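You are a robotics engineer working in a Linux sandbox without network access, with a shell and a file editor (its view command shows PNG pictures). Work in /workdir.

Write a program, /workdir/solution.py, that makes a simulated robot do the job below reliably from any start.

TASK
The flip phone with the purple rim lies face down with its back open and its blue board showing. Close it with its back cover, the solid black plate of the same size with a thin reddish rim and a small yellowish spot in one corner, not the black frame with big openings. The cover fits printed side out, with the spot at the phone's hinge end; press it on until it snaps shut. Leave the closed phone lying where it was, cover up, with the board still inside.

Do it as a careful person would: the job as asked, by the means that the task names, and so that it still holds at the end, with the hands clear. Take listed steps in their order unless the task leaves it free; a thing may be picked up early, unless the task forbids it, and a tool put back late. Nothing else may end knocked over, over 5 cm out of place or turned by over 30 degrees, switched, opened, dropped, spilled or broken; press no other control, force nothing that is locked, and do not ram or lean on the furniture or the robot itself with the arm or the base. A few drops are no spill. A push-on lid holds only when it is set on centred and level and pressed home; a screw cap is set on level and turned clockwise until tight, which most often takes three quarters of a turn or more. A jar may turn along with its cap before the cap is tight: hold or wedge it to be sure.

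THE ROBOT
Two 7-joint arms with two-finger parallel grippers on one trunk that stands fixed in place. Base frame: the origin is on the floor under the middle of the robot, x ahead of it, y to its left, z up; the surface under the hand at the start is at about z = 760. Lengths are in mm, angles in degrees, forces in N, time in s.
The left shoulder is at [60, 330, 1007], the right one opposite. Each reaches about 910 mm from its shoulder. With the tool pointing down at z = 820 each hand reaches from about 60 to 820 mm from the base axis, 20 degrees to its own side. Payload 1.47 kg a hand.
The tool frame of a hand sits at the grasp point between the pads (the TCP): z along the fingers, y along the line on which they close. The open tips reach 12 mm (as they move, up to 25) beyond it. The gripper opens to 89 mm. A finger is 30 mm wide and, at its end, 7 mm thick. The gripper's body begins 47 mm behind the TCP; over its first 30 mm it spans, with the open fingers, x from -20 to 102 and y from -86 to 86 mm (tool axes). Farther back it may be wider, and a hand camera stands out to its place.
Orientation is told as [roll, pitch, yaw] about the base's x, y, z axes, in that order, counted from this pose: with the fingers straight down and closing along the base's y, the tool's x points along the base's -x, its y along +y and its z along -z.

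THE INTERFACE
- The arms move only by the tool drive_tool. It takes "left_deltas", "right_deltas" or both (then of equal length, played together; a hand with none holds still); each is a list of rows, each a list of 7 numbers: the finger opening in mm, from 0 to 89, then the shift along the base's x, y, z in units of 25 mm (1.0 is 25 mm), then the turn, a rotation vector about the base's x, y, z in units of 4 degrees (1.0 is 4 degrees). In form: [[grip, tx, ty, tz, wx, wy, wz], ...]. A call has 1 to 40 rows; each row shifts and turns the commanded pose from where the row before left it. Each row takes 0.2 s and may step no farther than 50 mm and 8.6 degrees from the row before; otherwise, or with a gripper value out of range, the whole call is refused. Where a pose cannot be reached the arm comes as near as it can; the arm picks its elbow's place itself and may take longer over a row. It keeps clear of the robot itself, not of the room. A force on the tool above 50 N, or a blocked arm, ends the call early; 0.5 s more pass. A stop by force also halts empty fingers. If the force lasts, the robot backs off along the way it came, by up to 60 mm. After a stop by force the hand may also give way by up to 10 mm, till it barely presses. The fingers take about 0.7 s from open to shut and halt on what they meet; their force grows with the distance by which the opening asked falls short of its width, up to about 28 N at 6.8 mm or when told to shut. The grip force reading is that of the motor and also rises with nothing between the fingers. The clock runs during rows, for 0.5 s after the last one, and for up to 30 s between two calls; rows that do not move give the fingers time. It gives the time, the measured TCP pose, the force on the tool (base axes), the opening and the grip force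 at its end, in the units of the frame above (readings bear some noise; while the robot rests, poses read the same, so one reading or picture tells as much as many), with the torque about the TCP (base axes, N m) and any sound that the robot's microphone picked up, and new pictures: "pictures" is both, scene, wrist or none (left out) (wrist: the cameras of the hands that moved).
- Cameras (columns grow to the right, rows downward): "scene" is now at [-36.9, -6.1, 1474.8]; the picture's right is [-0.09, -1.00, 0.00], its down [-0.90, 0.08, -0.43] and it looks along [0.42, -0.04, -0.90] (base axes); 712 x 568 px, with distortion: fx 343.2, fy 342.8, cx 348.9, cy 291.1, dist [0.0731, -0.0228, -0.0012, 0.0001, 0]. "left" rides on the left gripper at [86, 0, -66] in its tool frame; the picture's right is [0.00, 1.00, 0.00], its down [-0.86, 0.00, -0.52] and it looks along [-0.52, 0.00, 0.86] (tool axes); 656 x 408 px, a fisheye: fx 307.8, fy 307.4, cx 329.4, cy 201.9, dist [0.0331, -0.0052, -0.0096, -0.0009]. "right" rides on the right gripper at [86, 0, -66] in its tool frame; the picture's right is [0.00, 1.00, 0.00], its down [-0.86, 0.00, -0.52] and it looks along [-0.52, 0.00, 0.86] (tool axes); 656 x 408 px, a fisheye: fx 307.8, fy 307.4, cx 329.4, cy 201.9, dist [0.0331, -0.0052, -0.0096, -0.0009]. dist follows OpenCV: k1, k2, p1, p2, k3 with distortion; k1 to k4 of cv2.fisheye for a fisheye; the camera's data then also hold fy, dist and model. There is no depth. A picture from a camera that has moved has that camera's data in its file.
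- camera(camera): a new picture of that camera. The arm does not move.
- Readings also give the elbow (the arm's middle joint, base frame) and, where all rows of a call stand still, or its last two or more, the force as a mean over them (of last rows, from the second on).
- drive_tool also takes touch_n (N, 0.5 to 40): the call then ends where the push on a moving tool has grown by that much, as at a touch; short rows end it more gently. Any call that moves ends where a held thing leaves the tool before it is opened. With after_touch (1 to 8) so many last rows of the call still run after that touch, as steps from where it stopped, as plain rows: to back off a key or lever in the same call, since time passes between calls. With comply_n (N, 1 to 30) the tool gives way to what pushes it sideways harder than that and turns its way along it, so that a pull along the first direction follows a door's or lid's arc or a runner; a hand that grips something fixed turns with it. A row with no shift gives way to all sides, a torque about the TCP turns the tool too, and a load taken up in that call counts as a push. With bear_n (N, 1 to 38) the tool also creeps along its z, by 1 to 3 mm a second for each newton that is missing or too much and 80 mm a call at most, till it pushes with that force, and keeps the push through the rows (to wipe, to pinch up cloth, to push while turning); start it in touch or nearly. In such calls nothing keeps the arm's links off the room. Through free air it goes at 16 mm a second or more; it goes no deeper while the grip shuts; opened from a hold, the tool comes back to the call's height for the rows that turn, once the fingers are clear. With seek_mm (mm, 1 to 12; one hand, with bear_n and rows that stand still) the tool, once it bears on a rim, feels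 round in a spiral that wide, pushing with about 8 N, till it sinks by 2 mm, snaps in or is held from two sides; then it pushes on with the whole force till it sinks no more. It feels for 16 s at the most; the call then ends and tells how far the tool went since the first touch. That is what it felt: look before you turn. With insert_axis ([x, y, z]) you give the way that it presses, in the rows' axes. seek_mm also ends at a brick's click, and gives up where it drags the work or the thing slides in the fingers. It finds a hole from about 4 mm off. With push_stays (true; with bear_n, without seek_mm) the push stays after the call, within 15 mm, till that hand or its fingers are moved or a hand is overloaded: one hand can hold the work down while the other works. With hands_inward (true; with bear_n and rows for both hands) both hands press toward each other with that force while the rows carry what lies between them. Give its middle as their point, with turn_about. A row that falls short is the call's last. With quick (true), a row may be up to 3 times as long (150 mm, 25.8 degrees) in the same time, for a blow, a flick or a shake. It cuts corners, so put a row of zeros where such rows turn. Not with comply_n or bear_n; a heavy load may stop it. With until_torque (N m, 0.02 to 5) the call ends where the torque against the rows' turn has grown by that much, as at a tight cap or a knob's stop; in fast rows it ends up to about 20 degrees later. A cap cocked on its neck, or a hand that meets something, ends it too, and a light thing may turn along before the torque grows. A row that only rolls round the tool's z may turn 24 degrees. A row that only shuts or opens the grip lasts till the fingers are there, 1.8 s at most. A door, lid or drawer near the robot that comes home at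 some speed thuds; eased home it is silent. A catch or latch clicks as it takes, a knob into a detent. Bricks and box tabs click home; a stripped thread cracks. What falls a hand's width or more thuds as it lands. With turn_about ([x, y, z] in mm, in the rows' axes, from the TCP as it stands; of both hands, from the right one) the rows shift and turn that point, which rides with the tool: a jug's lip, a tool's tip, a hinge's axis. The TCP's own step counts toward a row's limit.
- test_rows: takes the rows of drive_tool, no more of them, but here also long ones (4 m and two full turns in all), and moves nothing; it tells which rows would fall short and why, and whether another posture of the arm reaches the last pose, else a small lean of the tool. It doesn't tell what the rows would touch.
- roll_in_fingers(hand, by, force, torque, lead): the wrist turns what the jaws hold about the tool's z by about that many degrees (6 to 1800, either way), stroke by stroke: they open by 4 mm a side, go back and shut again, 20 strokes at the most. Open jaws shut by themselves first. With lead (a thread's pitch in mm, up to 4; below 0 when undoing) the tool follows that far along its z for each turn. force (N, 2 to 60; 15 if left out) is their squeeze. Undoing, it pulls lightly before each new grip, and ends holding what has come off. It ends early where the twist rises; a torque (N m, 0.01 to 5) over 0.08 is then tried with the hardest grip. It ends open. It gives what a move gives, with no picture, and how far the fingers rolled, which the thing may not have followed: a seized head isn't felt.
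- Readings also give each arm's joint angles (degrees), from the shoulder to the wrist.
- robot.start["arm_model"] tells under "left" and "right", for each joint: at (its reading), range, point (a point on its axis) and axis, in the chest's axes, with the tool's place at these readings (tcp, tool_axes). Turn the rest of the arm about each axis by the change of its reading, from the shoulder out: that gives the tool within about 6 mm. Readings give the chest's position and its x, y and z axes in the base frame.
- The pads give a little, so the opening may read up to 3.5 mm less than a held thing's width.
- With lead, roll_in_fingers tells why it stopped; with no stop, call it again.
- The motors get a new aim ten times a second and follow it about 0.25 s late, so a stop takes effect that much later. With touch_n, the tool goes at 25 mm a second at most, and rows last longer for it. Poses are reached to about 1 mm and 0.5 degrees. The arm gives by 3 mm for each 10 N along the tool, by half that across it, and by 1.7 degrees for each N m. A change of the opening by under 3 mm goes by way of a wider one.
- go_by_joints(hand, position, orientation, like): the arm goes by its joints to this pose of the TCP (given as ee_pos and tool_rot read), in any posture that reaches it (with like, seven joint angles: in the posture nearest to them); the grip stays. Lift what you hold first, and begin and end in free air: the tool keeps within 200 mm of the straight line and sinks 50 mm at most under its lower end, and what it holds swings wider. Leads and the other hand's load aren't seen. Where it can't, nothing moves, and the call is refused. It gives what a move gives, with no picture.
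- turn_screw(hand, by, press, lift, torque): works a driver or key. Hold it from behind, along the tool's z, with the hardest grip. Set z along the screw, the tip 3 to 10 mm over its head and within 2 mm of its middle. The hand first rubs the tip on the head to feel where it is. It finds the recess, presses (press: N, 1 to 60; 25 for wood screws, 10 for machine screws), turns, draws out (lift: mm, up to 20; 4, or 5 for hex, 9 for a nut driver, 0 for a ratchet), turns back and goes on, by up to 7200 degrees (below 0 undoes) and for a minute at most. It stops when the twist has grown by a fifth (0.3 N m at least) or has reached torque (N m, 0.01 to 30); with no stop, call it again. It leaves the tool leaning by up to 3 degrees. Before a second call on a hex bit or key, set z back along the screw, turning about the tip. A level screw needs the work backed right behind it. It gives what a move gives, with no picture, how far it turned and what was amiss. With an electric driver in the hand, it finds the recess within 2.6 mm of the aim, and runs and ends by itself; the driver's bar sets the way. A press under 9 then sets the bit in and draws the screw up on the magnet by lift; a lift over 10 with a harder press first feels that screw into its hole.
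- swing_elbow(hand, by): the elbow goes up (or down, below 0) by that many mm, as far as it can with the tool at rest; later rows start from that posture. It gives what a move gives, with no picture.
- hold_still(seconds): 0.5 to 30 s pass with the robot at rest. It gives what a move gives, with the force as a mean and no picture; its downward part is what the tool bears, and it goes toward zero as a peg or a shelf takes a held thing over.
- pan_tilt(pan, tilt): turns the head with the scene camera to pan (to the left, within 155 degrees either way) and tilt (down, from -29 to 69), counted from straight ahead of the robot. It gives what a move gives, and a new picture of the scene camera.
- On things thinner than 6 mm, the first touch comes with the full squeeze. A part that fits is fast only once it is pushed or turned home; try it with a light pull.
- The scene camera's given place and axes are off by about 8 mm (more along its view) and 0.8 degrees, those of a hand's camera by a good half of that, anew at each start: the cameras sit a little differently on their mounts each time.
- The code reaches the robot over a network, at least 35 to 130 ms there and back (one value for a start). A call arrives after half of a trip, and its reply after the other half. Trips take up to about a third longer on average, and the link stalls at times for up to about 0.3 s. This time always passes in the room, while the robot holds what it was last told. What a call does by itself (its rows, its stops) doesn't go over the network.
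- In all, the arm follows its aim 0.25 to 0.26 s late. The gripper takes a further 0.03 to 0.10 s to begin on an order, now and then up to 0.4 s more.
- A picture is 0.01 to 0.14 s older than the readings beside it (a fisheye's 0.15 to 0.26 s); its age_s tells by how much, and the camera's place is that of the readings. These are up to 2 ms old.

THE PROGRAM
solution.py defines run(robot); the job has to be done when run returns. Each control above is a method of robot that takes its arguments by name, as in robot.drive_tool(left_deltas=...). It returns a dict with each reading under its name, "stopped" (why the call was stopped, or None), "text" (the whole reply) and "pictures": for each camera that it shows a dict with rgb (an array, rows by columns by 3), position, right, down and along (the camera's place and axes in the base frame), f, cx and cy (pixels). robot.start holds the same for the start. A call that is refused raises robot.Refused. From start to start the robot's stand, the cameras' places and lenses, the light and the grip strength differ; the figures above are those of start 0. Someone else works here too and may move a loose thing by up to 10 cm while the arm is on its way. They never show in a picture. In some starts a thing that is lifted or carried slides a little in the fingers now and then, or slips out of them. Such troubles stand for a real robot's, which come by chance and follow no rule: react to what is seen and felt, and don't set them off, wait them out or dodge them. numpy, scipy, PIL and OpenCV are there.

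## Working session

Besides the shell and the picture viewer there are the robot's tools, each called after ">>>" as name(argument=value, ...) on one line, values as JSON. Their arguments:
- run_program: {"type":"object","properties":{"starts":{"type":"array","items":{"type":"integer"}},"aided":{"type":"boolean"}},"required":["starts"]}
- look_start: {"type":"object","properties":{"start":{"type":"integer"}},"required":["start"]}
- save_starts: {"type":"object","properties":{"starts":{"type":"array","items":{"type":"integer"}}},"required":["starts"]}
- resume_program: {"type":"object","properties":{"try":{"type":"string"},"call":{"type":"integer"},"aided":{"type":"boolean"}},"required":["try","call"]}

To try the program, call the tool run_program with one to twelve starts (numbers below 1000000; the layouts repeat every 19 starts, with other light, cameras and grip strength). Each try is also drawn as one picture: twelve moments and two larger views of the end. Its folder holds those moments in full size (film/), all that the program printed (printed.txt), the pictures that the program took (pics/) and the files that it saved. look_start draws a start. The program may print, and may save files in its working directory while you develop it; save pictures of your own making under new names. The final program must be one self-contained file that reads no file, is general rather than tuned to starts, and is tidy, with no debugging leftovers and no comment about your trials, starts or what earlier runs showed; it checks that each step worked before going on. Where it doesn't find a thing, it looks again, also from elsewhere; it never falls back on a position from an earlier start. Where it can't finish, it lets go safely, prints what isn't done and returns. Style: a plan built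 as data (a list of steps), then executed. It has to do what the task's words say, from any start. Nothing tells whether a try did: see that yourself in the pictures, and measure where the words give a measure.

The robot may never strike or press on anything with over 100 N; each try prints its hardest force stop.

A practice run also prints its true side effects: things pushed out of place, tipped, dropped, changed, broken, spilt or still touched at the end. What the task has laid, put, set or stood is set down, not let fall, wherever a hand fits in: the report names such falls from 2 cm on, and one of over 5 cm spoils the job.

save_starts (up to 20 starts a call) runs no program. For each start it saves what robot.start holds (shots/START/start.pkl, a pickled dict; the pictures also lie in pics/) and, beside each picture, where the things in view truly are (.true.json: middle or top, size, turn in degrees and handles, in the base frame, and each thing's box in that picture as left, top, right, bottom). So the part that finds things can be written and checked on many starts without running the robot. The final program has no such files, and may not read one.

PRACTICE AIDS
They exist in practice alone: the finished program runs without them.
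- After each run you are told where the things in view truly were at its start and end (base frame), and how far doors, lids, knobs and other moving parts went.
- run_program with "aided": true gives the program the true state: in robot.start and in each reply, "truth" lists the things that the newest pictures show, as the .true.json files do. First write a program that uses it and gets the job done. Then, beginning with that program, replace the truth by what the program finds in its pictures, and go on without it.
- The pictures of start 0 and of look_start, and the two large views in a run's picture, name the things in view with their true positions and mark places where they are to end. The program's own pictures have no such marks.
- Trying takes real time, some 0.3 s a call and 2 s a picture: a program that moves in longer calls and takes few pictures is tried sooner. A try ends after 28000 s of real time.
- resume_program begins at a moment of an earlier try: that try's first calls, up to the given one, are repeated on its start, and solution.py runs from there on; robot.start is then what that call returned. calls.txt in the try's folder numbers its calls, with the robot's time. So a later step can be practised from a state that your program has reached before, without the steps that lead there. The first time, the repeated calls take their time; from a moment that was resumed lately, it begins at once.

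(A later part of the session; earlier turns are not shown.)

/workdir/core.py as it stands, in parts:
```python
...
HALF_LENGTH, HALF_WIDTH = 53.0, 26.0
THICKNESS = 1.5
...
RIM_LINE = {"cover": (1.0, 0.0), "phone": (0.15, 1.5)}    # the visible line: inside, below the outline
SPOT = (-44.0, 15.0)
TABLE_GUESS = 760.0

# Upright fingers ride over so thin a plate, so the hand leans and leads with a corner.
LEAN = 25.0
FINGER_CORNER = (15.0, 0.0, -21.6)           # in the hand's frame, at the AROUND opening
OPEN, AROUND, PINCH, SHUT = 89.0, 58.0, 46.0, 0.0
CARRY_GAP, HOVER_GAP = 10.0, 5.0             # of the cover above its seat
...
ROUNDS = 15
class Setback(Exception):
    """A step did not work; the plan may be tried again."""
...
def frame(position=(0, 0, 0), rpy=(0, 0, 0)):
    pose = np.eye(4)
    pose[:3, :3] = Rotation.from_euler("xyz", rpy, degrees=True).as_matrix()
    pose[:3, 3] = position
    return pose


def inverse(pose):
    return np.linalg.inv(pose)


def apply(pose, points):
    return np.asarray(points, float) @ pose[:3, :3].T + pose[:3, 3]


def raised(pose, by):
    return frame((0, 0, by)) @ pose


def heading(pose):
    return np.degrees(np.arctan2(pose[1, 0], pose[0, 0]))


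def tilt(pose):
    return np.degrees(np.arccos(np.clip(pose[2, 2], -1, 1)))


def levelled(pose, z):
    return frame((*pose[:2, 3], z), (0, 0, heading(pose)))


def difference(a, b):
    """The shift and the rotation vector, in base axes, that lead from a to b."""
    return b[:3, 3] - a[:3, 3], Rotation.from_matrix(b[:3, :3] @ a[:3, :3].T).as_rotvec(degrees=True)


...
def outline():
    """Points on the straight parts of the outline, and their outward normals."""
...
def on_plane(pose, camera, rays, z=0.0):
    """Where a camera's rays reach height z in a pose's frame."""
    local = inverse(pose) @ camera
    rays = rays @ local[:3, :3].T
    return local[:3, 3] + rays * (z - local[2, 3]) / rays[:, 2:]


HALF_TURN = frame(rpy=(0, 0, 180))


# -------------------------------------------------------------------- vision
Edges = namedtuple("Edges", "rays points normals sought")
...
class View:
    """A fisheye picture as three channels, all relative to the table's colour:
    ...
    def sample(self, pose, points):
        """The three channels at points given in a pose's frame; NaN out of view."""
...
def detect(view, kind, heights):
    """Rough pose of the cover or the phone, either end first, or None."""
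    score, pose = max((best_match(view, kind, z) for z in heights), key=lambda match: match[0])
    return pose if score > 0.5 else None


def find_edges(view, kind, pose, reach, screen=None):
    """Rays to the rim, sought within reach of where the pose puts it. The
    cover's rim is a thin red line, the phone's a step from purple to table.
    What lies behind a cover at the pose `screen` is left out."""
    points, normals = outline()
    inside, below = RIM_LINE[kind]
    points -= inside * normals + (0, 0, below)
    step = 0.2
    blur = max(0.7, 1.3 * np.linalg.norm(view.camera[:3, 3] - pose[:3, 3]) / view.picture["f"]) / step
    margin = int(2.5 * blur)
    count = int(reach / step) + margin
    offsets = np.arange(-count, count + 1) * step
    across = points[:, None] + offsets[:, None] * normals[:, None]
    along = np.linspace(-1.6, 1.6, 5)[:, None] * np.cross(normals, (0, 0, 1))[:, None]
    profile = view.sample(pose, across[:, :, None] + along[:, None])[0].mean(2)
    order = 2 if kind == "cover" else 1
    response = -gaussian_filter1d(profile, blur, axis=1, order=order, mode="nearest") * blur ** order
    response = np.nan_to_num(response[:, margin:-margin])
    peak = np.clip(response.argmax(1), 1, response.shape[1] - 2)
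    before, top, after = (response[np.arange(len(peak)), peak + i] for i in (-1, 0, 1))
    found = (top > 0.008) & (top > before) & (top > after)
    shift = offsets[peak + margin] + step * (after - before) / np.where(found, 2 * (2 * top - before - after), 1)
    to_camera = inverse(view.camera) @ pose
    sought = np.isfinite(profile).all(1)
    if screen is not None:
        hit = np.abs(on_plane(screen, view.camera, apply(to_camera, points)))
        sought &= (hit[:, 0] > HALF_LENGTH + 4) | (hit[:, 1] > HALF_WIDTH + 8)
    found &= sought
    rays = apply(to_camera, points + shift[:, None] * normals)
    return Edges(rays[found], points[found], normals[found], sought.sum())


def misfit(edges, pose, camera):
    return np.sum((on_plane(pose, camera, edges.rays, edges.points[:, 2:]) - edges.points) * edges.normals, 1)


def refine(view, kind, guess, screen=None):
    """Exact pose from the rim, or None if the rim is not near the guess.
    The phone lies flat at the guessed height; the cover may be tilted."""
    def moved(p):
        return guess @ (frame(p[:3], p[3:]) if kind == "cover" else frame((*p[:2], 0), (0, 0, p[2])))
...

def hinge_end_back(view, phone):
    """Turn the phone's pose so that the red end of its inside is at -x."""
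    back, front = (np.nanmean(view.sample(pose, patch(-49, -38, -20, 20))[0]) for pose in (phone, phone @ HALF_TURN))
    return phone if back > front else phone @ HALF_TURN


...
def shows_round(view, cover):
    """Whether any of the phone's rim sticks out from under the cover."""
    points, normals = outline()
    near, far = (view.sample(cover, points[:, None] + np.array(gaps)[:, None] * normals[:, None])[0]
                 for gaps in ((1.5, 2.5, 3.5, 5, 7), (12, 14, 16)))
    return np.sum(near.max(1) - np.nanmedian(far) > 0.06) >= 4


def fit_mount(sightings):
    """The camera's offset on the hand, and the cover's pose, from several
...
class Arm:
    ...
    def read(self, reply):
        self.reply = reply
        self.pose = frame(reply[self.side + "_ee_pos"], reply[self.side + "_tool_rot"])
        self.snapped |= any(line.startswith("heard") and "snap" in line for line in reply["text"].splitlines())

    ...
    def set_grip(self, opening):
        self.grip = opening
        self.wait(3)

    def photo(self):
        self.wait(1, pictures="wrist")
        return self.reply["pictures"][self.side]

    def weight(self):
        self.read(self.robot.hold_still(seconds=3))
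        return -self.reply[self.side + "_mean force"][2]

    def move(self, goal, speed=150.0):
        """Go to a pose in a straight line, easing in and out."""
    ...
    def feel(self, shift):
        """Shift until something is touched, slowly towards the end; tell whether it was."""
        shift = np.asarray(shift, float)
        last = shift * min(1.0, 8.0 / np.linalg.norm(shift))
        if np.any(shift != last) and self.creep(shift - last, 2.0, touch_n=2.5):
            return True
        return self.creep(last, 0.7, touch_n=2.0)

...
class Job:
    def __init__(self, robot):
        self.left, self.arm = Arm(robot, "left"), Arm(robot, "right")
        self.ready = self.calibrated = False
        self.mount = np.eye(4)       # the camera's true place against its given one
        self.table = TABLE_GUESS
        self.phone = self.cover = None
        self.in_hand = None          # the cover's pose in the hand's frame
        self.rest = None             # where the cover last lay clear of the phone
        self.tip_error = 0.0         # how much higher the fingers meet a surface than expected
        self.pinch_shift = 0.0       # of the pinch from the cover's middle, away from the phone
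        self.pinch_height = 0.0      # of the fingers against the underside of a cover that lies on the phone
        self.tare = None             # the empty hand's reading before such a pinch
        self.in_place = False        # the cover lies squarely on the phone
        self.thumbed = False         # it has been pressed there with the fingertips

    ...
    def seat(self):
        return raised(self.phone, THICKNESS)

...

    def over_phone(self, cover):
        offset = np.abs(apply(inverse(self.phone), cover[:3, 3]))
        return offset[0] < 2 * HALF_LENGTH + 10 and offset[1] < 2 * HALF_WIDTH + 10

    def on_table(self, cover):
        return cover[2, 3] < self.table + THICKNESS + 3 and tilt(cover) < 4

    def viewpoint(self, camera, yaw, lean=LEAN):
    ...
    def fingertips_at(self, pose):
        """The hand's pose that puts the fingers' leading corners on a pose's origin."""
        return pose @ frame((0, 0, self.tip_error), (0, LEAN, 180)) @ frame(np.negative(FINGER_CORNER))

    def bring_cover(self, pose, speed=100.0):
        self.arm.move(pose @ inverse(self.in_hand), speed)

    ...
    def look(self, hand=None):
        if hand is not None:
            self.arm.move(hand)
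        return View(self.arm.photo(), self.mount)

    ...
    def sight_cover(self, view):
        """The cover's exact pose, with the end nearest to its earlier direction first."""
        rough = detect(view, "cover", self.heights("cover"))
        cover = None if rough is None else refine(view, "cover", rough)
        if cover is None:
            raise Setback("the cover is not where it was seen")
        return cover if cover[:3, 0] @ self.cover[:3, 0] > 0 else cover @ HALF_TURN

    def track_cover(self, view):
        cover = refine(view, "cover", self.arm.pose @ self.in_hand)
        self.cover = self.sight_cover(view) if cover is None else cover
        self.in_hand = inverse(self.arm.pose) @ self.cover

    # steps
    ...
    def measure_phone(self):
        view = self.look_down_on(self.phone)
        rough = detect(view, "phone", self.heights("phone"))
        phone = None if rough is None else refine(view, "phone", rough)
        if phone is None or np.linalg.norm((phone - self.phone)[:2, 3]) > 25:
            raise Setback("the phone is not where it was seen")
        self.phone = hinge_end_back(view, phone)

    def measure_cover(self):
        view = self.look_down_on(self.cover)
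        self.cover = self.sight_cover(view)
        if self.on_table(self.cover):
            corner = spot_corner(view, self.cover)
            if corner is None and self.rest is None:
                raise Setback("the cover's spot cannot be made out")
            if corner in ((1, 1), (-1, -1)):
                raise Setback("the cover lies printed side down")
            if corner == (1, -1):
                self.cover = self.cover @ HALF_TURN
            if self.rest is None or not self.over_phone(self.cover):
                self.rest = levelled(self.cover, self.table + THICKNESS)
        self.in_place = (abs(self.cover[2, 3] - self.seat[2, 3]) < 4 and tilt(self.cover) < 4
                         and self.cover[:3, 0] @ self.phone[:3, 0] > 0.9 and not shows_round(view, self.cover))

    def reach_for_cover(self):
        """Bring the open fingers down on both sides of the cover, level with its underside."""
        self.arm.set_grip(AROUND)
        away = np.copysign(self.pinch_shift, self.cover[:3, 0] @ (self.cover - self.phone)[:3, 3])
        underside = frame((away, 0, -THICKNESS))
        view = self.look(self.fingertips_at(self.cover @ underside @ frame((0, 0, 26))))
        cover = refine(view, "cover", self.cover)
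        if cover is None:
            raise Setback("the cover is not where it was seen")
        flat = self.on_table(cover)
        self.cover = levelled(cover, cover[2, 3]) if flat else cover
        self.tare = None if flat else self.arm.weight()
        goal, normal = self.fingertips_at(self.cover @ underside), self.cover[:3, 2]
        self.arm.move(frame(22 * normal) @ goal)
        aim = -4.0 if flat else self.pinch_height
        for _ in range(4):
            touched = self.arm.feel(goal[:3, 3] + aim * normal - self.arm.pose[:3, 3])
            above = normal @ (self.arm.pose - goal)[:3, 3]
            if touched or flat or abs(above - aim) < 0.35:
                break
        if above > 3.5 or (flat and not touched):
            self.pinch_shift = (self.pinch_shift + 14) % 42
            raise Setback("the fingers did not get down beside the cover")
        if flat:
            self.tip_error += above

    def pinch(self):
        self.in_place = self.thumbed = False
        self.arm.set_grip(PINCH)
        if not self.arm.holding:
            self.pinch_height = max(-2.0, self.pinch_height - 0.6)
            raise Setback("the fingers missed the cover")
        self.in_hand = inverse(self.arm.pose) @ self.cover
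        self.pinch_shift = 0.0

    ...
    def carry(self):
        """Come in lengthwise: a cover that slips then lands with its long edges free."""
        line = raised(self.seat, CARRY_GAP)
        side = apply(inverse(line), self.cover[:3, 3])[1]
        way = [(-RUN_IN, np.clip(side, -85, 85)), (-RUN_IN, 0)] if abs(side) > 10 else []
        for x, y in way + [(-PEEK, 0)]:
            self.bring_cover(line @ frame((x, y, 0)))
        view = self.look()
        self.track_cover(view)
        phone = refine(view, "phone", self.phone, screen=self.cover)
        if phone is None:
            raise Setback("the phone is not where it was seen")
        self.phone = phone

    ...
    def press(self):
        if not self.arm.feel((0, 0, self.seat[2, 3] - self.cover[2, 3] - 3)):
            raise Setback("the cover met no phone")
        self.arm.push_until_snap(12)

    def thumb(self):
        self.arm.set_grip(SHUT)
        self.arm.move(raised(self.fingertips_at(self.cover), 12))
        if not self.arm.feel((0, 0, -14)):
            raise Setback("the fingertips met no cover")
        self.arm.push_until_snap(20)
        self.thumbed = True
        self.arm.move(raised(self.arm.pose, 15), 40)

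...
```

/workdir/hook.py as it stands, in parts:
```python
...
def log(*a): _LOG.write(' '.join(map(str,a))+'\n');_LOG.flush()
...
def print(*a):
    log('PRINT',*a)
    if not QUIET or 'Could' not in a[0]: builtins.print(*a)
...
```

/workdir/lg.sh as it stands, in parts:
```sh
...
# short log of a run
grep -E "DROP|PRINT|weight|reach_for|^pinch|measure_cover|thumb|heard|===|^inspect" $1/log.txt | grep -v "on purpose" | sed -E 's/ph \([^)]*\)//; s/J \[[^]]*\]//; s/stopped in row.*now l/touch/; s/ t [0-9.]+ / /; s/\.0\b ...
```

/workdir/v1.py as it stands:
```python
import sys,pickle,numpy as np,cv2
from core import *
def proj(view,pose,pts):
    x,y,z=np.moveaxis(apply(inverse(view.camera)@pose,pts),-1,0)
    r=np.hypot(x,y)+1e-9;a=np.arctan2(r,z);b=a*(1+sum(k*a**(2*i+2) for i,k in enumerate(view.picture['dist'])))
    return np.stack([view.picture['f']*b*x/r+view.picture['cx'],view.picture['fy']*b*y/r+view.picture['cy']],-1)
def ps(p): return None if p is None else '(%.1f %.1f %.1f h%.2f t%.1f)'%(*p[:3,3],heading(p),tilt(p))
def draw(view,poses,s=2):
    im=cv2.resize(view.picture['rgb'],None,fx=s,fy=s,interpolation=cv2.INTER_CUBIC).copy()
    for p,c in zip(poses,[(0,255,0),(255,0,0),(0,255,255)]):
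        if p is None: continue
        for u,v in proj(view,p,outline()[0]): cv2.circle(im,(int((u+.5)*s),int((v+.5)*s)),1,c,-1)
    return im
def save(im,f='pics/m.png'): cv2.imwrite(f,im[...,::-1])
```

View /workdir/pics/m.png

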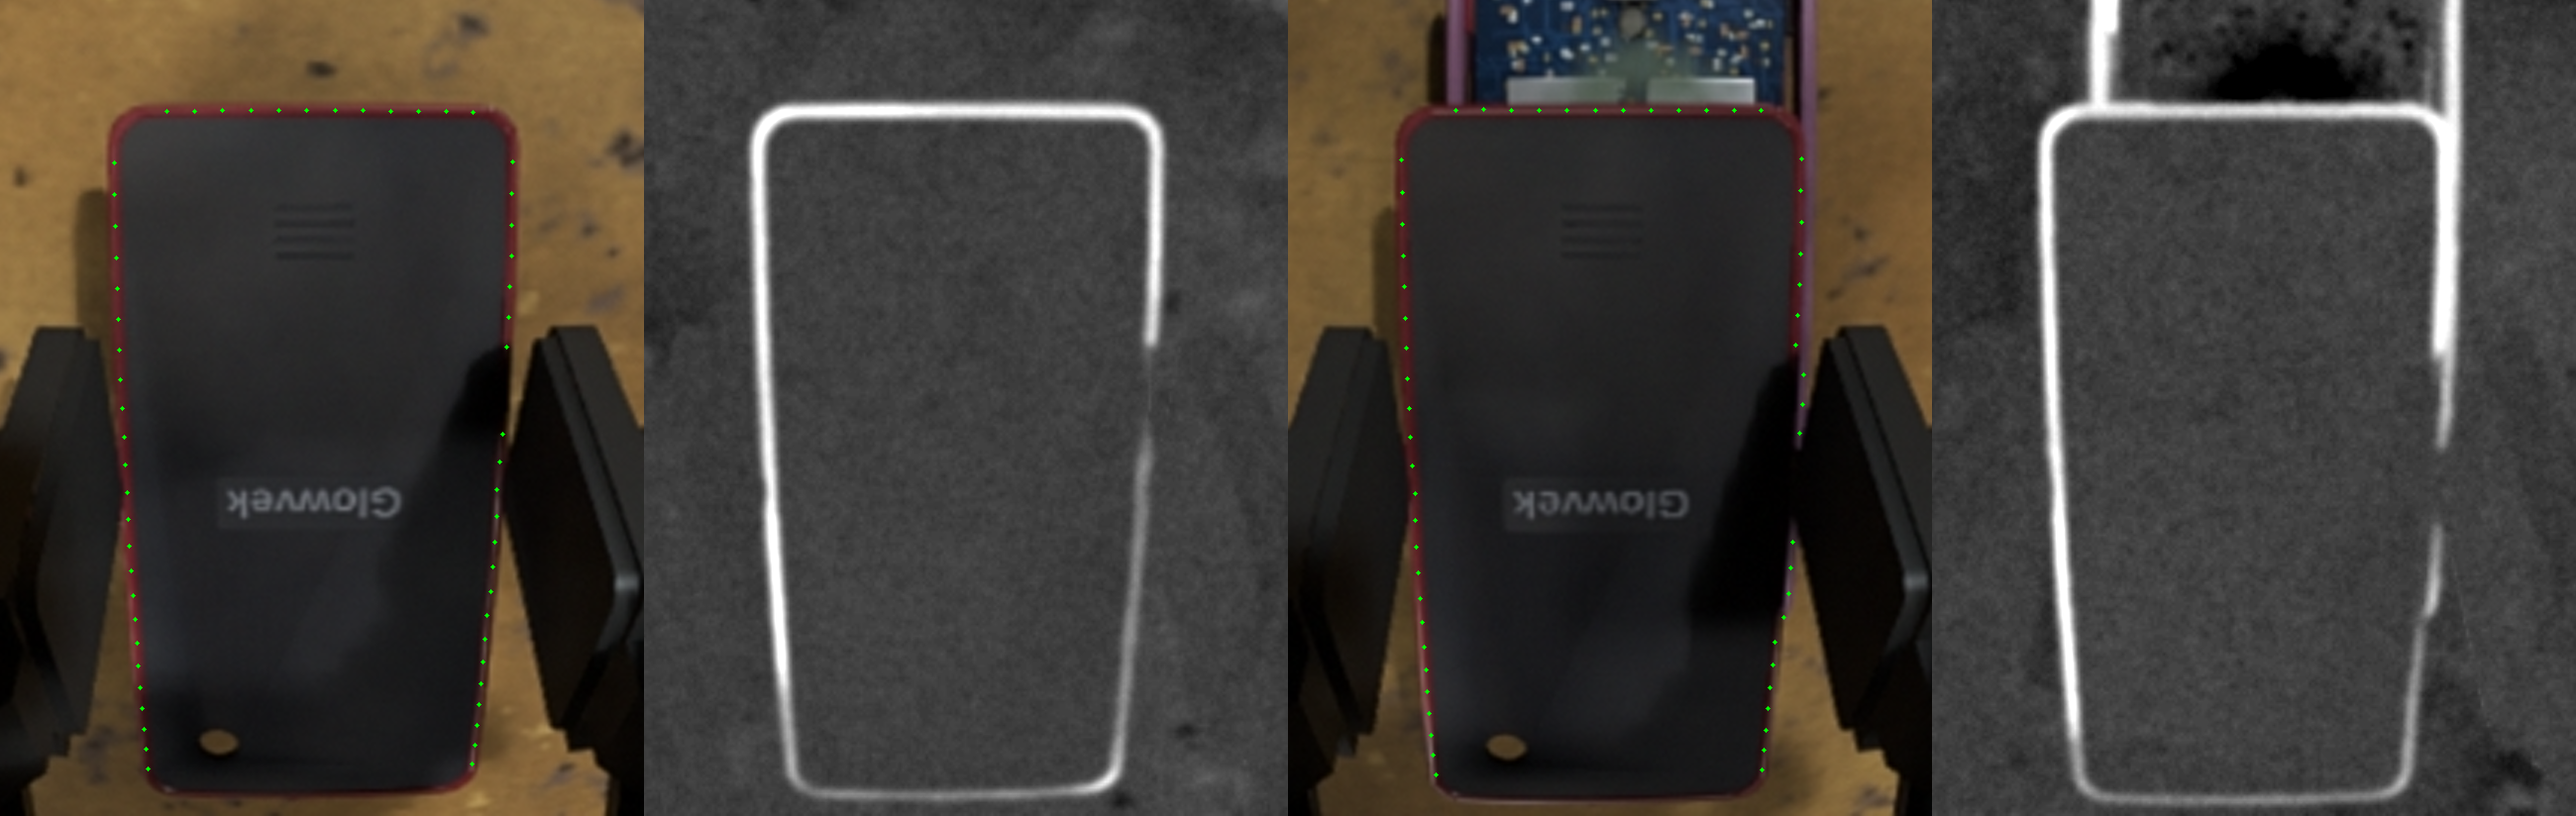

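```bash
cd /workdir; cp core.py core_v2.py; python3 - <<'E'
s=open('core.py').read()
a=s.index('def find_edges');b=s.index('def hinge_end_back')
s=s[:a]+'''def find_edges(view, kind, pose, reach, screen=None):
    """Rays to the rim, sought within reach of where the pose puts it. The
    cover's rim is the innermost red line, the phone's a step from purple to
    table. What lies behind a cover at the pose `screen` is left out."""
    points, normals = outline()
    inside, below = RIM_LINE[kind]
    points -= inside * normals + (0, 0, below)
    step = 0.2
    blur = max(0.7, 1.3 * np.linalg.norm(view.camera[:3, 3] - pose[:3, 3]) / view.picture["f"]) / step
    margin = int(2.5 * blur)
    count = int(reach / step) + margin
    offsets = np.arange(-count, count + 1) * step
    across = points[:, None] + offsets[:, None] * normals[:, None]
    along = np.linspace(-1.6, 1.6, 5)[:, None] * np.cross(normals, (0, 0, 1))[:, None]
    profile = view.sample(pose, across[:, :, None] + along[:, None])[0].mean(2)
    order = 2 if kind == "cover" else 1
    response = -gaussian_filter1d(np.nan_to_num(profile), blur, axis=1, order=order, mode="nearest") * blur ** order
    before, top, after = (response[:, margin + i:i - margin] for i in (-1, 0, 1))
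    peaks = (top > 0.008) & (top > before) & (top > after) & np.isfinite(profile[:, 2 * margin:])
    strongest = (top * peaks).max(1, keepdims=True)
    peak = np.argmax(peaks & (top >= strongest * (0.3 if kind == "cover" else 1)), 1)
    before, top, after, found = (a[np.arange(len(peak)), peak] for a in (before, top, after, peaks))
    shift = offsets[peak + margin] + step * (after - before) / np.where(found, 2 * (2 * top - before - after), 1)
    to_camera = inverse(view.camera) @ pose
    sought = np.isfinite(profile[:, count + margin])
    if screen is not None:
        hit = np.abs(on_plane(screen, view.camera, apply(to_camera, points)))
        sought &= (hit[:, 0] > HALF_LENGTH + 4) | (hit[:, 1] > HALF_WIDTH + 8)
        found &= sought
    rays = apply(to_camera, points + shift[:, None] * normals)
    return Edges(rays[found], points[found], normals[found], normals[sought])


def misfit(edges, pose, camera):
    return np.sum((on_plane(pose, camera, edges.rays, edges.points[:, 2:]) - edges.points) * edges.normals, 1)


def fit_rim(view, kind, guess, stiffness, screen):
    """Support (0 to 1) and pose of the rim near a guess. The stiffness says
    how firmly the guess's height, roll and pitch are held."""
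    def moved(p):
        return guess @ frame(p[:3], p[3:])

    change = np.zeros(6)
    for reach, at_least in ((6.0, 1.0), (4.0, 0.2), (3.0, 0.03), (2.0, 0.0), (1.5, 0.0), (1.5, 0.0)):
        edges = find_edges(view, kind, moved(change), reach, screen)
        prior, scale = np.r_[0.01, 0.01, np.maximum(stiffness, at_least), 0.01], reach / 6

        def errors(p):
            e = misfit(edges, moved(p), view.camera)
            return np.r_[np.sign(e) * scale * np.sqrt(np.log1p((e / scale) ** 2)), prior * p]

        change = least_squares(errors, change).x
    good = edges.normals[np.abs(misfit(edges, moved(change), view.camera)) < 0.5]
    sides, counts = np.unique(edges.sought, axis=0, return_counts=True)
    shares = [min(1.0, np.sum(good @ side > 0.5) / count) for side, count in zip(sides, counts) if count >= 4]
    return (np.mean(shares) if len(shares) >= 3 and min(shares) > 0.3 else 0.0), moved(change)


def refine(view, kind, guesses, stiffness, screen=None):
    """The exact pose that fits the rim best, or None if no guess is near it."""
    support, pose = max((fit_rim(view, kind, guess, stiffness, screen) for guess in guesses), key=lambda fit: fit[0])
    return pose if support > 0.7 else None


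'''+s[b:]
s=s.replace('''HALF_TURN = frame(rpy=(0, 0, 180))
''','''HALF_TURN = frame(rpy=(0, 0, 180))
TILTS = [frame(rpy=(roll, pitch, 0)) for roll, pitch in ((0, 0), (0, 14), (0, -14), (22, 0), (-22, 0))]
''')
s=s.replace('''TABLE_GUESS = 760.0
''','''TABLE_GUESS = 760.0
FLAT, HELD, FREE = (50.0, 50.0, 50.0), (0.05, 0.3, 0.05), (0.01, 0.01, 0.01)    # stiffnesses for fit_rim
''')
open('core.py','w').write(s)
E
cat > t9.py <<'E'
from v1 import *
import time
R=pickle.load(open('/tmp/refs.pkl','rb'))
rng=np.random.default_rng(0)
def ok(p,t):
    return p is not None and np.linalg.norm(p[:2,3]-t['centre'][:2])<3 and abs(p[2,3]-t['centre'][2]-0.5)<2.5 and abs(tilt(p)-t['tilt'])<2.5
mode=sys.argv[1];n=0;bad=0;t0=time.time()
for d in R:
    t=d['truth']['phone back cover'];v=View(d['pic'],d['mount'])
    ref=d['ref'] if d['ok'] else frame(np.array(t['centre'])+(0,0,.5),(0,0,t['yaw']-90))
    if mode=='held' and d['tag'] in('lift','carry','line_up') and (d['ok'] or t['tilt']<2):
        res=[]
        for k in range(4):
            g=ref@frame(rng.uniform(-1,1,3)*(5,2.5,3),rng.uniform(-1,1,3)*(1,5,1))
            s,p=fit_rim(v,'cover',g,HELD,None);n+=1
            if s<=0.7 or not ok(p,t): res.append('%.2f %s'%(s,ps(p)));bad+=1
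        if res: print(d['run'],d['i'],d['tag'],t['centre'],t['tilt'],len(res),res[0])
    if mode=='lying' and d['tag'] in('measure_cover','inspect'):
        if d['run']=='014_start2' and d['i']>60 and d['i']%5: continue
        g=detect(v,'cover',d['table']+np.array((THICKNESS,11,21)));n+=1
        if g is None: print(d['run'],d['i'],'no detect');continue
        fits=[fit_rim(v,'cover',g@T,FREE,None) for T in TILTS]
        s,p=max(fits,key=lambda f:f[0])
        if s<=0.85 or not ok(p,t): bad+=1;print(d['run'],d['i'],d['tag'],t['centre'],t['tilt'],ps(p),['%.2f t%.0f'%(f[0],tilt(f[1])) for f in fits])
print(n,bad,time.time()-t0)
E
export OMP_NUM_THREADS=1; (python3 t9.py held > /tmp/a.txt 2>&1 &  python3 t9.py lying > /tmp/b.txt 2>&1; wait); cat /tmp/a.txt /tmp/b.txt
```

```text
572 0 18.157121658325195
82 0 39.52143383026123
```

```bash
cd /workdir; python3 - <<'E'
s=open('core.py').read()
def rep(a,b):
    global s
    assert s.count(a)==1,(s.count(a),a)
    s=s.replace(a,b)
rep('''    near, far = (view.sample(cover, points[:, None] + np.array(gaps)[:, None] * normals[:, None])[0]
                 for gaps in ((1.5, 2.5, 3.5, 5, 7), (12, 14, 16)))''','''    near, far = (view.sample(cover, points[:, None] + gaps[:, None] * normals[:, None])[0]
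                 for gaps in (np.arange(1.5, 11), np.arange(14, 20)))''')
rep("hold_still(seconds=3)","hold_still(seconds=8)")
rep('''        cover = None if rough is None else refine(view, "cover", rough)''','''        cover = None if rough is None else refine(view, "cover", [rough @ tilted for tilted in TILTS], FREE)''')
rep('''        cover = refine(view, "cover", self.arm.pose @ self.in_hand)
        self.cover = self.sight_cover(view) if cover is None else cover
        self.in_hand = inverse(self.arm.pose) @ self.cover
''','''        """Find the held cover, which may have slid or tipped between the fingers."""
        expected = self.arm.pose @ self.in_hand
        cover = refine(view, "cover", [expected], HELD)
        if cover is None:
            slides = [frame((x, 0, 0), (0, pitch, 0)) for x in (-10, 0, 10) for pitch in (-12, 0, 12)]
            cover = refine(view, "cover", [expected @ slide for slide in slides], HELD)
        if cover is None or abs(cover[:3, 1] @ self.arm.pose[:3, 1]) < np.cos(np.radians(6)):
            raise Setback("the cover does not sit right in the fingers")
        self.cover, self.in_hand = cover, inverse(self.arm.pose) @ cover
''')
rep('''refine(view, "phone", rough)''','''refine(view, "phone", [rough], FLAT)''')
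rep('''refine(view, "phone", self.phone, screen=self.cover)''','''refine(view, "phone", [self.phone], FLAT, screen=self.cover)''')
rep('''    def on_table(self, cover):
        return cover[2, 3] < self.table + THICKNESS + 3 and tilt(cover) < 4
''','''    def lies_on(self, height):
        return abs(self.cover[2, 3] - THICKNESS - height) < 4 and tilt(self.cover) < 4
''')
rep("if self.on_table(self.cover):","if self.lies_on(self.table):")
rep('''        self.in_place = (abs(self.cover[2, 3] - self.seat[2, 3]) < 4 and tilt(self.cover) < 4
                         and self.cover[:3, 0] @ self.phone[:3, 0] > 0.9 and not shows_round(view, self.cover))
''','''        shift, turn = difference(self.cover, self.seat)
        near = self.arm.snapped or (np.linalg.norm(shift) < 8 and abs(turn[2]) < 10)
        self.in_place = near and self.lies_on(self.phone[2, 3]) and not shows_round(view, self.cover)
''')
a=s.index("    def reach_for_cover");b=s.index("    def pinch(self)")
s=s[:a]+'''    def reach_for_cover(self):
        """Bring the open fingers down on both sides of the cover, level with its underside."""
        self.arm.set_grip(AROUND)
        away = np.copysign(self.pinch_shift, self.cover[:3, 0] @ (self.cover - self.phone)[:3, 3])
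        underside = frame((away + PINCH_AT, 0, -THICKNESS))
        view = self.look(self.fingertips_at(self.cover @ underside @ frame((0, 0, 26))))
        cover = refine(view, "cover", [self.cover], FREE)
        if cover is None:
            raise Setback("the cover is not where it was seen")
        self.cover = cover
        for height in (self.table, self.phone[2, 3]):
            if self.lies_on(height):
                self.cover = levelled(cover, height + THICKNESS)
        on_table = self.lies_on(self.table)
        on_phone = not on_table and self.over_phone(self.cover @ underside, HALF_LENGTH + 10)
        self.tare = self.arm.weight() if on_phone else None
        goal, normal = self.fingertips_at(self.cover @ underside), self.cover[:3, 2]
        self.arm.move(frame(22 * normal) @ goal)
        aim = -4.0 if on_table else self.pinch_height if on_phone else -0.5
        for _ in range(6):
            touched = self.arm.feel(goal[:3, 3] + aim * normal - self.arm.pose[:3, 3])
            above = normal @ (self.arm.pose - goal)[:3, 3]
            if touched or on_table or abs(above - aim) < 0.25:
                break
        if above > 3.5 or (on_table and not touched):
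            self.pinch_shift = (self.pinch_shift + 14) % 42
            raise Setback("the fingers did not get down beside the cover")
        if on_table:
            self.tip_error += above

'''+s[b:]
rep('''    def over_phone(self, cover):
        offset = np.abs(apply(inverse(self.phone), cover[:3, 3]))
        return offset[0] < 2 * HALF_LENGTH + 10 and offset[1] < 2 * HALF_WIDTH + 10
''','''    def over_phone(self, pose, lengthwise=2 * HALF_LENGTH + 10):
        offset = np.abs(apply(inverse(self.phone), pose[:3, 3]))
        return offset[0] < lengthwise and offset[1] < 2 * HALF_WIDTH + 10
''')
rep('''OPEN, AROUND, PINCH''','''PINCH_AT = -3.0                              # from the cover's middle, so that both its ends stay in view
OPEN, AROUND, PINCH''')
rep("self.pinch_height = 0.0      #","self.pinch_height = 1.2      #")
rep('''        self.arm.move(raised(self.fingertips_at(self.cover), 12))
        if not self.arm.feel((0, 0, -14)):''','''        self.arm.move(raised(self.fingertips_at(self.cover), 20))
        if not self.arm.feel((0, 0, -22)):''')
open('core.py','w').write(s)
E
cat > exp2.py <<'E'
# window of heights for a pinch of the cover that lies on the phone
QUIET=True;ROUNDS=14
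_H=[2.6,2.0,1.4,0.8,0.2,-0.4,1.7,1.1,0.5]
def _drop(job):
    if not _H: return Job.press(job)
    log('=== DROP')
    job.bring_cover(raised(job.seat,CARRY_GAP),40)
    job.bring_cover(raised(job.seat,CARRY_GAP)@frame((-18,0,0)))
    job.arm.set_grip(AROUND);job.arm.photo();raise Setback('dropped on purpose')
_drop.__name__='press'
def _reach(job):
    if job.over_phone(job.cover) and _H: job.pinch_height=_H.pop(0);log('=== HEIGHT',job.pinch_height)
    Job.reach_for_cover(job)
    log('   === above %.2f'%((job.arm.pose-job.fingertips_at(job.cover@frame((PINCH_AT,0,-THICKNESS))))[2,3]))
_reach.__name__='reach_for_cover'
PLAN=[(n,_drop if a is Job.press else _reach if a is Job.reach_for_cover else a,c) for n,a,c in PLAN]
E
cat core.py hook.py exp2.py > solution.py; python3 -c "import solution"
```

```text
(no output)
```

>>> run_program(starts=[1], aided=true)

```text
start 1: the program ran to its end; ended at 542 s after 299 calls; force stops 0; side effects: none; picture: runs/015_start1/film.png
truly, at the start (base frame, mm): flip phone middle [380.0, 50.0, 773.0], turned 90.0 degrees; phone main board middle [380.0, 50.0, 774.0], turned 90.0 degrees; flip phone lid middle [380.0, 50.0, 763.0], turned to -0.0 degrees (shut 0.0, open 160.0); parts tray middle [535.0, 150.0, 768.0], turned 90.0 degrees; alcohol spray trigger middle [540.0, 320.0, 940.0], turned to -0.0 degrees (shut 0.0, open 20.0); dead battery tin middle [535.0, 268.0, 777.0], turned 90.0 degrees; phone back cover middle [380.0, -130.0, 761.0], turned 90.0 degrees; alcohol spray middle [540.0, 350.0, 872.0], turned 90.0 degrees; plastic jar middle [678.0, -38.0, 801.0], turned 86.0 degrees; glue tube middle [725.0, 73.0, 782.0], turned 58.0 degrees; folded bubble wrap middle [706.0, 164.0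, 768.0], turned 73.0 degrees; radio board middle [708.0, 49.0, 761.0], turned 98.0 degrees; bright round cell middle [759.0, 114.0, 785.0], turned 70.0 degrees; inverter carton middle [630.0, -379.0, 796.0], turned 105.0 degrees; card reader case lid middle [758.0, 125.0, 775.0], turned 117.0 degrees; card reader middle [758.0, 125.0, 765.0], turned 117.0 degrees
truly, at the end (base frame, mm): flip phone middle [380.0, 51.0, 773.0], turned 91.0 degrees; phone back cover middle [380.0, 51.0, 780.0], turned 91.0 degrees; phone main board middle [381.0, 51.0, 774.0], turned 91.0 degrees; flip phone lid middle [380.0, 51.0, 763.0], turned to -0.0 degrees (shut 0.0, open 160.0); parts tray middle [535.0, 150.0, 768.0], turned 90.0 degrees; alcohol spray trigger middle [540.0, 320.0, 940.0], turned to -0.0 degrees (shut 0.0, open 20.0); dead battery tin middle [535.0, 268.0, 777.0], turned 90.0 degrees; alcohol spray middle [540.0, 350.0, 872.0], turned 90.0 degrees; plastic jar middle [678.0, -38.0, 801.0], turned 86.0 degrees; radio board middle [708.0, 49.0, 761.0], turned 98.0 degrees; glue tube middle [725.0, 73.0, 782.0], turned 58.0 degrees; folded bubble wrap middle [706.0, 164.0, 768.0], turned 73.0 degrees; loudspeaker middle [701.0, -104.0, 773.0], turned 90.0 degrees; bright round cell middle [759.0, 114.0, 785.0], turned 70.0 degrees; card reader case lid middle [758.0, 125.0, 775.0], turned 117.0 degrees; card reader middle [758.0, 125.0, 765.0], turned 117.0 degrees
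truly, parts that move: flip phone lid turns from 0 (shut) to 160 (open) degrees: -0 at the start, -0 to 1.9 on the way, -0 at the end; alcohol spray trigger turns from 0 (shut) to 20 (open) degrees: -0 at the start, -0 to -0 on the way, -0 at the end; battery spring pins slides from 0 (shut) to 3 (open) mm: -0 at the start, -0 to -0 on the way, -0 at the end; display spring pins slides from 0 (shut) to 1 (open) mm: -0 at the start, -0 to -0 on the way, -0 at the end
The phone is shut.
```

```bash
cd /workdir; grep -E "===|PRINT|weight|^pinch|^lift|heard|^inspect|^press" runs/015_start1/log.txt | grep -v "on purpose" | sed -E 's/ph \([^)]*\)//; s/J \[[^]]*\]//; s/ t [0-9.]+ / /; s/\.0\b//g; s/inpl False//; s/ +/ /g' | cut -c1-170
```

```text
 === above 0.00
pinch True cov (380.2 -130.1 760.9 h0.98 t0) hand [ 381.8 -129.9 787. ] w 52 11.1 tip 0.5 | cover [380, -130, 761] 90 0 phone [380, 50, 773] 90 0
lift True cov (380.3 -130.7 790.9 h0.92 t0.6) hand [ 381.7 -130.6 816.8] w 52 11 tip 0.5 | cover [380, -131, 791] 90 0 phone [380, 50, 773] 90 0
=== DROP
press False cov (380 51.3 784.7 h1.11 t0.2) hand [364.6 50.9 816.5] w 58.2 0 tip 0.5 | cover [362, 51, 780] 91 0 phone [380, 50, 773] 90 0
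=== HEIGHT 2.6
 weight -0.04
 === above 3.00
PRINT Could not pinch the cover: the fingers missed the cover.
pinch False cov (362.6 51.1 780 h1.57 t0) hand [364.4 51.5 808. ] w 45.9 0.3 tip 0.5 | cover [363, 50, 780] 91 0 phone [380, 50, 773] 90 0
=== HEIGHT 2
 weight -0.05
 === above 2.00
PRINT Could not pinch the cover: the fingers missed the cover.
pinch False cov (362.3 48.4 780 h1.81 t0) hand [363.7 49.1 807.9] w 46 0.4 tip 0.5 | cover [362, 47, 780] 91 0 phone [380, 50, 773] 90 0
=== HEIGHT 1.4
 weight 0.07
 === above 1.50
pinch True cov (362.6 46.2 780 h1.46 t0) hand [364.3 45.8 806.2] w 51.5 10.7 tip 0.5 | cover [363, 46, 780] 91 1 phone [380, 50, 773] 90 0
 weight 0.08
lift True cov (362.6 46.7 790.1 h1.56 t1.1) hand [364. 46.4 816.1] w 51.5 10 tip 0.5 | cover [362, 47, 790] 91 1 phone [380, 50, 773] 90 0
=== DROP
press False cov (379.9 51.1 784.1 h0.98 t0.2) hand [363. 49.8 816.1] w 57.8 0.1 tip 0.5 | cover [361, 51, 780] 91 0 phone [380, 50, 773] 90 0
=== HEIGHT 0.8
 weight -0.00
 === above 0.40
pinch True cov (361.7 50.3 780 h1.48 t0) hand [363.3 50.3 805.3] w 52.2 12.2 tip 0.5 | cover [361, 50, 780] 91 0 phone [380, 50, 773] 90 0
 weight 0.04
lift True cov (361.9 50.2 789.6 h1.50 t0.8) hand [363.5 50.2 814.8] w 52.2 12.5 tip 0.5 | cover [362, 50, 789] 91 0 phone [380, 50, 773] 90 0
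=== DROP
press False cov (380.3 50.5 785.2 h0.88 t0.4) hand [363.7 50.5 815.5] w 58.5 0.1 tip 0.5 | cover [361, 51, 780] 91 0 phone [380, 50, 773] 90 0
=== HEIGHT 0.2
 weight -0.05
 === above -0.50
pinch True cov (361.7 50.8 780 h1.48 t0) hand [363.8 50.6 804.4] w 51.9 12.3 tip 0.5 | cover [362, 50, 780] 91 0 phone [380, 50, 773] 90 0
 weight 0.24
lift True cov (361.4 50.7 790 h1.55 t0.7) hand [363.7 50.7 814.4] w 51.9 11.3 tip 0.5 | cover [361, 51, 790] 91 0 phone [381, 50, 773] 91 0
=== DROP
press False cov (380.9 50.8 784.7 h1.48 t0.2) hand [365.4 49.2 814.7] w 58.1 0.1 tip 0.5 | cover [363, 49, 780] 91 0 phone [381, 50, 773] 91 0
=== HEIGHT -0.4
 weight -0.06
 === above -0.60
pinch True cov (362.9 49.3 780 h2.16 t0) hand [363.3 49.7 804.3] w 51.9 12.2 tip 0.5 | cover [363, 50, 780] 91 0 phone [381, 50, 773] 91 0
 weight 0.65
PRINT Could not lift the cover: the phone came along with the cover.
lift False cov (362.9 49.3 780 h2.16 t0) hand [363.7 49.6 804.2] w 58.3 0 tip 0.5 | cover [363, 49, 780] 91 0 phone [381, 49, 773] 91 0
=== HEIGHT 1.7
 weight 0.02
 === above 1.60
pinch True cov (363.3 49.3 780 h2.21 t0) hand [365.8 49.2 806.6] w 51.3 9.4 tip 0.5 | cover [363, 49, 780] 91 0 phone [381, 49, 773] 91 0
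 weight 0.22
lift True cov (363.2 49.2 789.8 h2.12 t0.6) hand [365.5 49.6 816.3] w 51.3 9.4 tip 0.5 | cover [363, 49, 790] 91 0 phone [381, 49, 773] 91 0
=== DROP
press False cov (380.7 49.6 785.1 h1.87 t0.2) hand [366.4 49.3 816.9] w 57.9 0.1 tip 0.5 | cover [363, 50, 780] 91 0 phone [381, 49, 773] 91 0
=== HEIGHT 1.1
 weight 0.07
 === above 1.20
pinch True cov (363.7 49.5 780 h1.56 t0) hand [365.4 49. 806.2] w 51.8 10.3 tip 0.5 | cover [364, 49, 780] 91 0 phone [381, 49, 773] 91 0
 weight 0.04
lift True cov (363.6 49.1 789.8 h1.57 t0.7) hand [365.1 49.5 815.9] w 51.8 10.5 tip 0.5 | cover [363, 49, 790] 91 0 phone [381, 49, 773] 91 0
=== DROP
press False cov (380.7 50.5 784.9 h1.87 t0.2) hand [364.6 50. 815.6] w 57.5 0 tip 0.5 | cover [363, 50, 780] 91 0 phone [381, 49, 773] 91 0
=== HEIGHT 0.5
 weight -0.03
 === above 0.60
pinch True cov (363.1 50.3 780 h1.50 t0) hand [365.3 49.8 805.6] w 51.9 11.6 tip 0.5 | cover [363, 50, 780] 91 0 phone [381, 49, 773] 91 0
 weight 0.02
lift True cov (362.7 50 790.1 h1.60 t0.9) hand [364.5 50. 815.7] w 51.9 11.9 tip 0.5 | cover [362, 50, 790] 91 0 phone [381, 49, 773] 91 0
 ! (382.8 50.5 806.2 h-178.80 t24.6) stopped in row 8 (right hand): the force on the tool changed by as much as was asked; the commanded pose now l ['heard: snap'] [0.1, 
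press True cov (380.4 50 785.3 h1.58 t0.2) hand [382.8 50.5 805.7] w 51.9 12 tip 0.5 | cover [381, 51, 780] 91 0 phone [381, 51, 773] 91 0
inspect True cov (380.3 51 780.8 h1.66 t1) hand [370.9 50.2 839.7] w 88.9 0 tip 0.5 inpl True | cover [380, 51, 780] 91 0 phone [380, 51, 773] 91 0
PRINT The phone is shut.
```

```bash
cd /workdir; head -n 22 runs/015_start1/log.txt | cut -c1-150; cat t5.py; grep -h "mount" runs/01[234]*/log.txt
```

```text
get_ready True t 11.1 cov None ph None hand [329.9   0.2 983.8] w 88.8 0.0 tip 0.0 inpl False J [ 35 -20  23 138 -18  48  69] | cover [380.0, -130.0, 
   left [  12  -40  -14  128   -9   91 -139]
      det cover ['0.99', '0.99', '0.99']
      det phone ['0.97', '0.92', '0.88']
search True t 13.0 cov (382.1 -135.4 761.5 h0.00 t0.0) ph (384.1 48.6 779.0 h0.00 t0.0) hand [329.8  -0.1 984.8] w 88.8 0.1 tip 0.0 inpl False J [ 35 
      det cover ['0.99', '0.56', '0.99']
      det cover ['0.99', '0.43', '0.99']
      det cover ['0.92', '0.42', '0.93']
calibrate True t 28.6 cov (380.2 -129.9 760.9 h0.94 t0.0) ph (384.1 48.6 778.4 h0.00 t0.0) hand [ 371.2 -148.3  830. ] w 88.8 0.1 tip 0.0 inpl False J
   mount [-5.41  2.41  8.52] [ 0.2   0.72 -0.97] table 759.45
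      det phone ['0.99']
measure_phone True t 32.9 cov (380.2 -129.9 760.9 h0.94 t0.0) ph (379.8 49.9 778.5 h0.92 t0.0) hand [375.5  48.4 833.3] w 88.8 0.0 tip 0.0 inpl False 
      det cover ['0.99', '0.56', '0.18']
measure_cover True t 35.9 cov (380.1 -130.1 761.5 h0.99 t1.1) ph (379.8 49.9 778.5 h0.92 t0.0) hand [ 372.5 -130.2  815.9] w 88.8 0.0 tip 0.0 inpl Fal
      ! (381.6 -130.3 785.9 h-179.10 t25.1) stopped in row 7 (right hand): the force on the tool changed by as much as was asked; the commanded pose n
   === above 0.00
reach_for_cover True t 45.0 cov (380.2 -130.1 760.9 h0.98 t0.0) ph (379.8 49.9 778.5 h0.92 t0.0) hand [ 381.6 -130.3  785.9] w 58.1 0.2 tip 0.5 inpl F
pinch True t 46.5 cov (380.2 -130.1 760.9 h0.98 t0.0) ph (379.8 49.9 778.5 h0.92 t0.0) hand [ 381.8 -129.9  787. ] w 52.0 11.1 tip 0.5 inpl False J [ 
lift True t 50.6 cov (380.3 -130.7 790.9 h0.92 t0.6) ph (379.8 49.9 778.5 h0.92 t0.0) hand [ 381.7 -130.6  816.8] w 52.0 11.0 tip 0.5 inpl False J [ 3
carry True t 57.1 cov (319.8 48.4 790.4 h0.97 t0.4) ph (380.1 51.1 778.5 h1.20 t0.0) hand [321.3  48.1 816.1] w 52.0 10.7 tip 0.5 inpl False J [ 44   
line_up True t 63.5 cov (380.0 51.3 784.7 h1.11 t0.2) ph (380.1 51.1 778.5 h1.20 t0.0) hand [381.6  51.3 810.5] w 52.0 10.9 tip 0.5 inpl False J [ 41 
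=== DROP
import pickle,glob,re,sys
from core import *
import core
np.set_printoptions(precision=2,suppress=True,linewidth=200)
dirs=np.array([(1,0,0),(-1,0,0),(0,1,0),(0,-1,0)])
A=[]
for d in sorted(glob.glob('runs/01[23]_*')):
    D=pickle.load(open(d+'/data.pkl','rb'));L=open(d+'/log.txt').read()
    g=lambda tag:[x for x in D if x['tag']==tag]
    P=np.array(D[0]['truth']['flip phone']['centre'][:2],float);C=np.array(D[0]['truth']['phone back cover']['centre'][:2],float)
    full=g('measure_cover')[0]['phone'];peek=g('line_up')[-1]['phone'];cov=g('pinch')[0]['cover']
    o=[]
    for x,scr in ((g('measure_phone')[0],None),(g('carry')[-1],1)):
        v=View(x['pic'],x['mount'])
        if scr: scr=g('line_up')[-1]['cover'] if 0 else refine(v,'cover',levelled(frame((*(P-(60,0)),0)),x['table']+30.5))
        e=find_edges(v,'phone',full,1.5,scr);r=misfit(e,full,v.camera)
        o+=[np.median(r[e.normals@k>.5]) if (e.normals@k>.5).any() else 0 for k in dirs]
    pf=np.array(re.findall(r'push from \(([-\d.]+) ([-\d.]+) ([-\d.]+)',L)[-1],float);pt=np.array(re.findall(r'push to \(([-\d.]+) ([-\d.]+) ([-\d.]+)',L)[-1],float)
    h=g('line_up')[-1]['hand'][:3,3]
    row=np.r_[cov[:2,3]-C,full[:2,3]-P,peek[:2,3]-P,heading(cov),heading(full),heading(peek),x['table']-760,o,(pf-h)[:2],(pt-pf)[:2],len(g('line_up'))]
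    A.append(row)
A=np.array(A)
print('covxy fullxy peekxy hc hf hp table | full sides +x -x +y -y | peek sides | descent xy | push xy | n');print(A.mean(0));print(A.std(0));print(np.std(A[:,7]-A[:,6]),np.std(A[:,8]-A[:,6]));print(A[:,-5:].T)
   mount [-0.76 -1.33 -4.55] [-0.02  0.04 -0.06] table 759.12
   mount [-0.06 -1.66  2.28] [-0.46  0.68  0.56] table 759.96
   mount [-0.04  1.41  2.02] [-0.2   0.58 -0.83] table 759.04
   mount [ -0.4   -2.3  -11.75] [0.31 0.03 0.57] table 760.10
   mount [ 4.77  0.55 -0.2 ] [ 0.28 -0.05 -0.73] table 759.71
   mount [ 0.14 -0.02 -9.37] [0.17 0.17 0.79] table 759.91
   mount [4.73 0.7  0.6 ] [ 0.43  0.22 -0.12] table 759.09
   mount [ 0.44  0.5  -1.18] [-0.21  0.48 -0.35] table 759.22
   mount [ -1.61   1.41 -17.36] [0.12 0.31 0.19] table 759.45
   mount [-0.7   2.3  -0.31] [ 0.27  0.68 -0.3 ] table 759.27
   mount [-0.39 -1.18 -3.15] [ 0.05 -0.09  1.37] table 759.38
   mount [-4.01  1.04 -6.27] [ 0.16 -0.45  0.31] table 760.10
   mount [3.89 1.99 0.84] [-0.52  0.69 -0.56] table 759.71
   mount [2.29 1.49 0.55] [-0.28  0.31 -1.35] table 759.39
   mount [5.87 5.05 6.67] [-0.45  0.23 -0.98] table 759.11
   mount [3.57 1.34 0.11] [-0.18  0.49 -0.2 ] table 759.25
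   mount [-3.91  2.35  8.6 ] [0.23 0.15 0.01] table 759.50
   mount [-2.52 -2.07  1.52] [ 0.35 -0.01  0.29] table 759.20
```

```bash
cd /workdir; cat > t10.py <<'E'
from v1 import *
import glob
np.set_printoptions(precision=2,suppress=True,linewidth=200)
for r in sorted(glob.glob(sys.argv[1])):
    D=pickle.load(open(r+'/data.pkl','rb'))
    S=[]
    for d in D:
        if d['tag']=='calibrate':
            v=View(d['pic'],np.eye(4));g=detect(v,'cover',[761.5]);s,p=fit_rim(v,'cover',g,FREE,None)
            if p[0,0]<0:p=p@HALF_TURN
            S.append((v,p))
    m,c=fit_mount(S)
    res=[np.std(misfit(find_edges(v,'cover',p,1.5),c,v.camera@m)) for v,p in S]
    print(r[5:],m[:3,3],Rotation.from_matrix(m[:3,:3]).as_rotvec(degrees=True),ps(c),np.array(res),np.array([heading(p) for v,p in S]))
E
OMP_NUM_THREADS=1 python3 t10.py 'runs/01[2345]_*'
```

```text
012_start0 [-0.76 -1.33 -4.55] [-0.02  0.04 -0.06] (429.9 -80.3 760.6 h0.30 t0.0) [0.09 0.09 0.1 ] [0.16 0.15 0.35]
012_start13 [-0.06 -1.66  2.28] [-0.46  0.68  0.56] (379.5 -130.0 761.5 h-0.07 t0.0) [0.08 0.1  0.09] [0.59 0.14 0.31]
012_start5 [-0.04  1.41  2.02] [-0.2   0.58 -0.83] (379.9 -80.5 760.5 h0.71 t0.0) [0.09 0.06 0.11] [-0.1  -0.31 -0.08]Traceback (most recent call last):
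  File "/workdir/t10.py", line 12, in <module>
    m,c=fit_mount(S)
    ^^^
TypeError: cannot unpack non-iterable NoneType object
```

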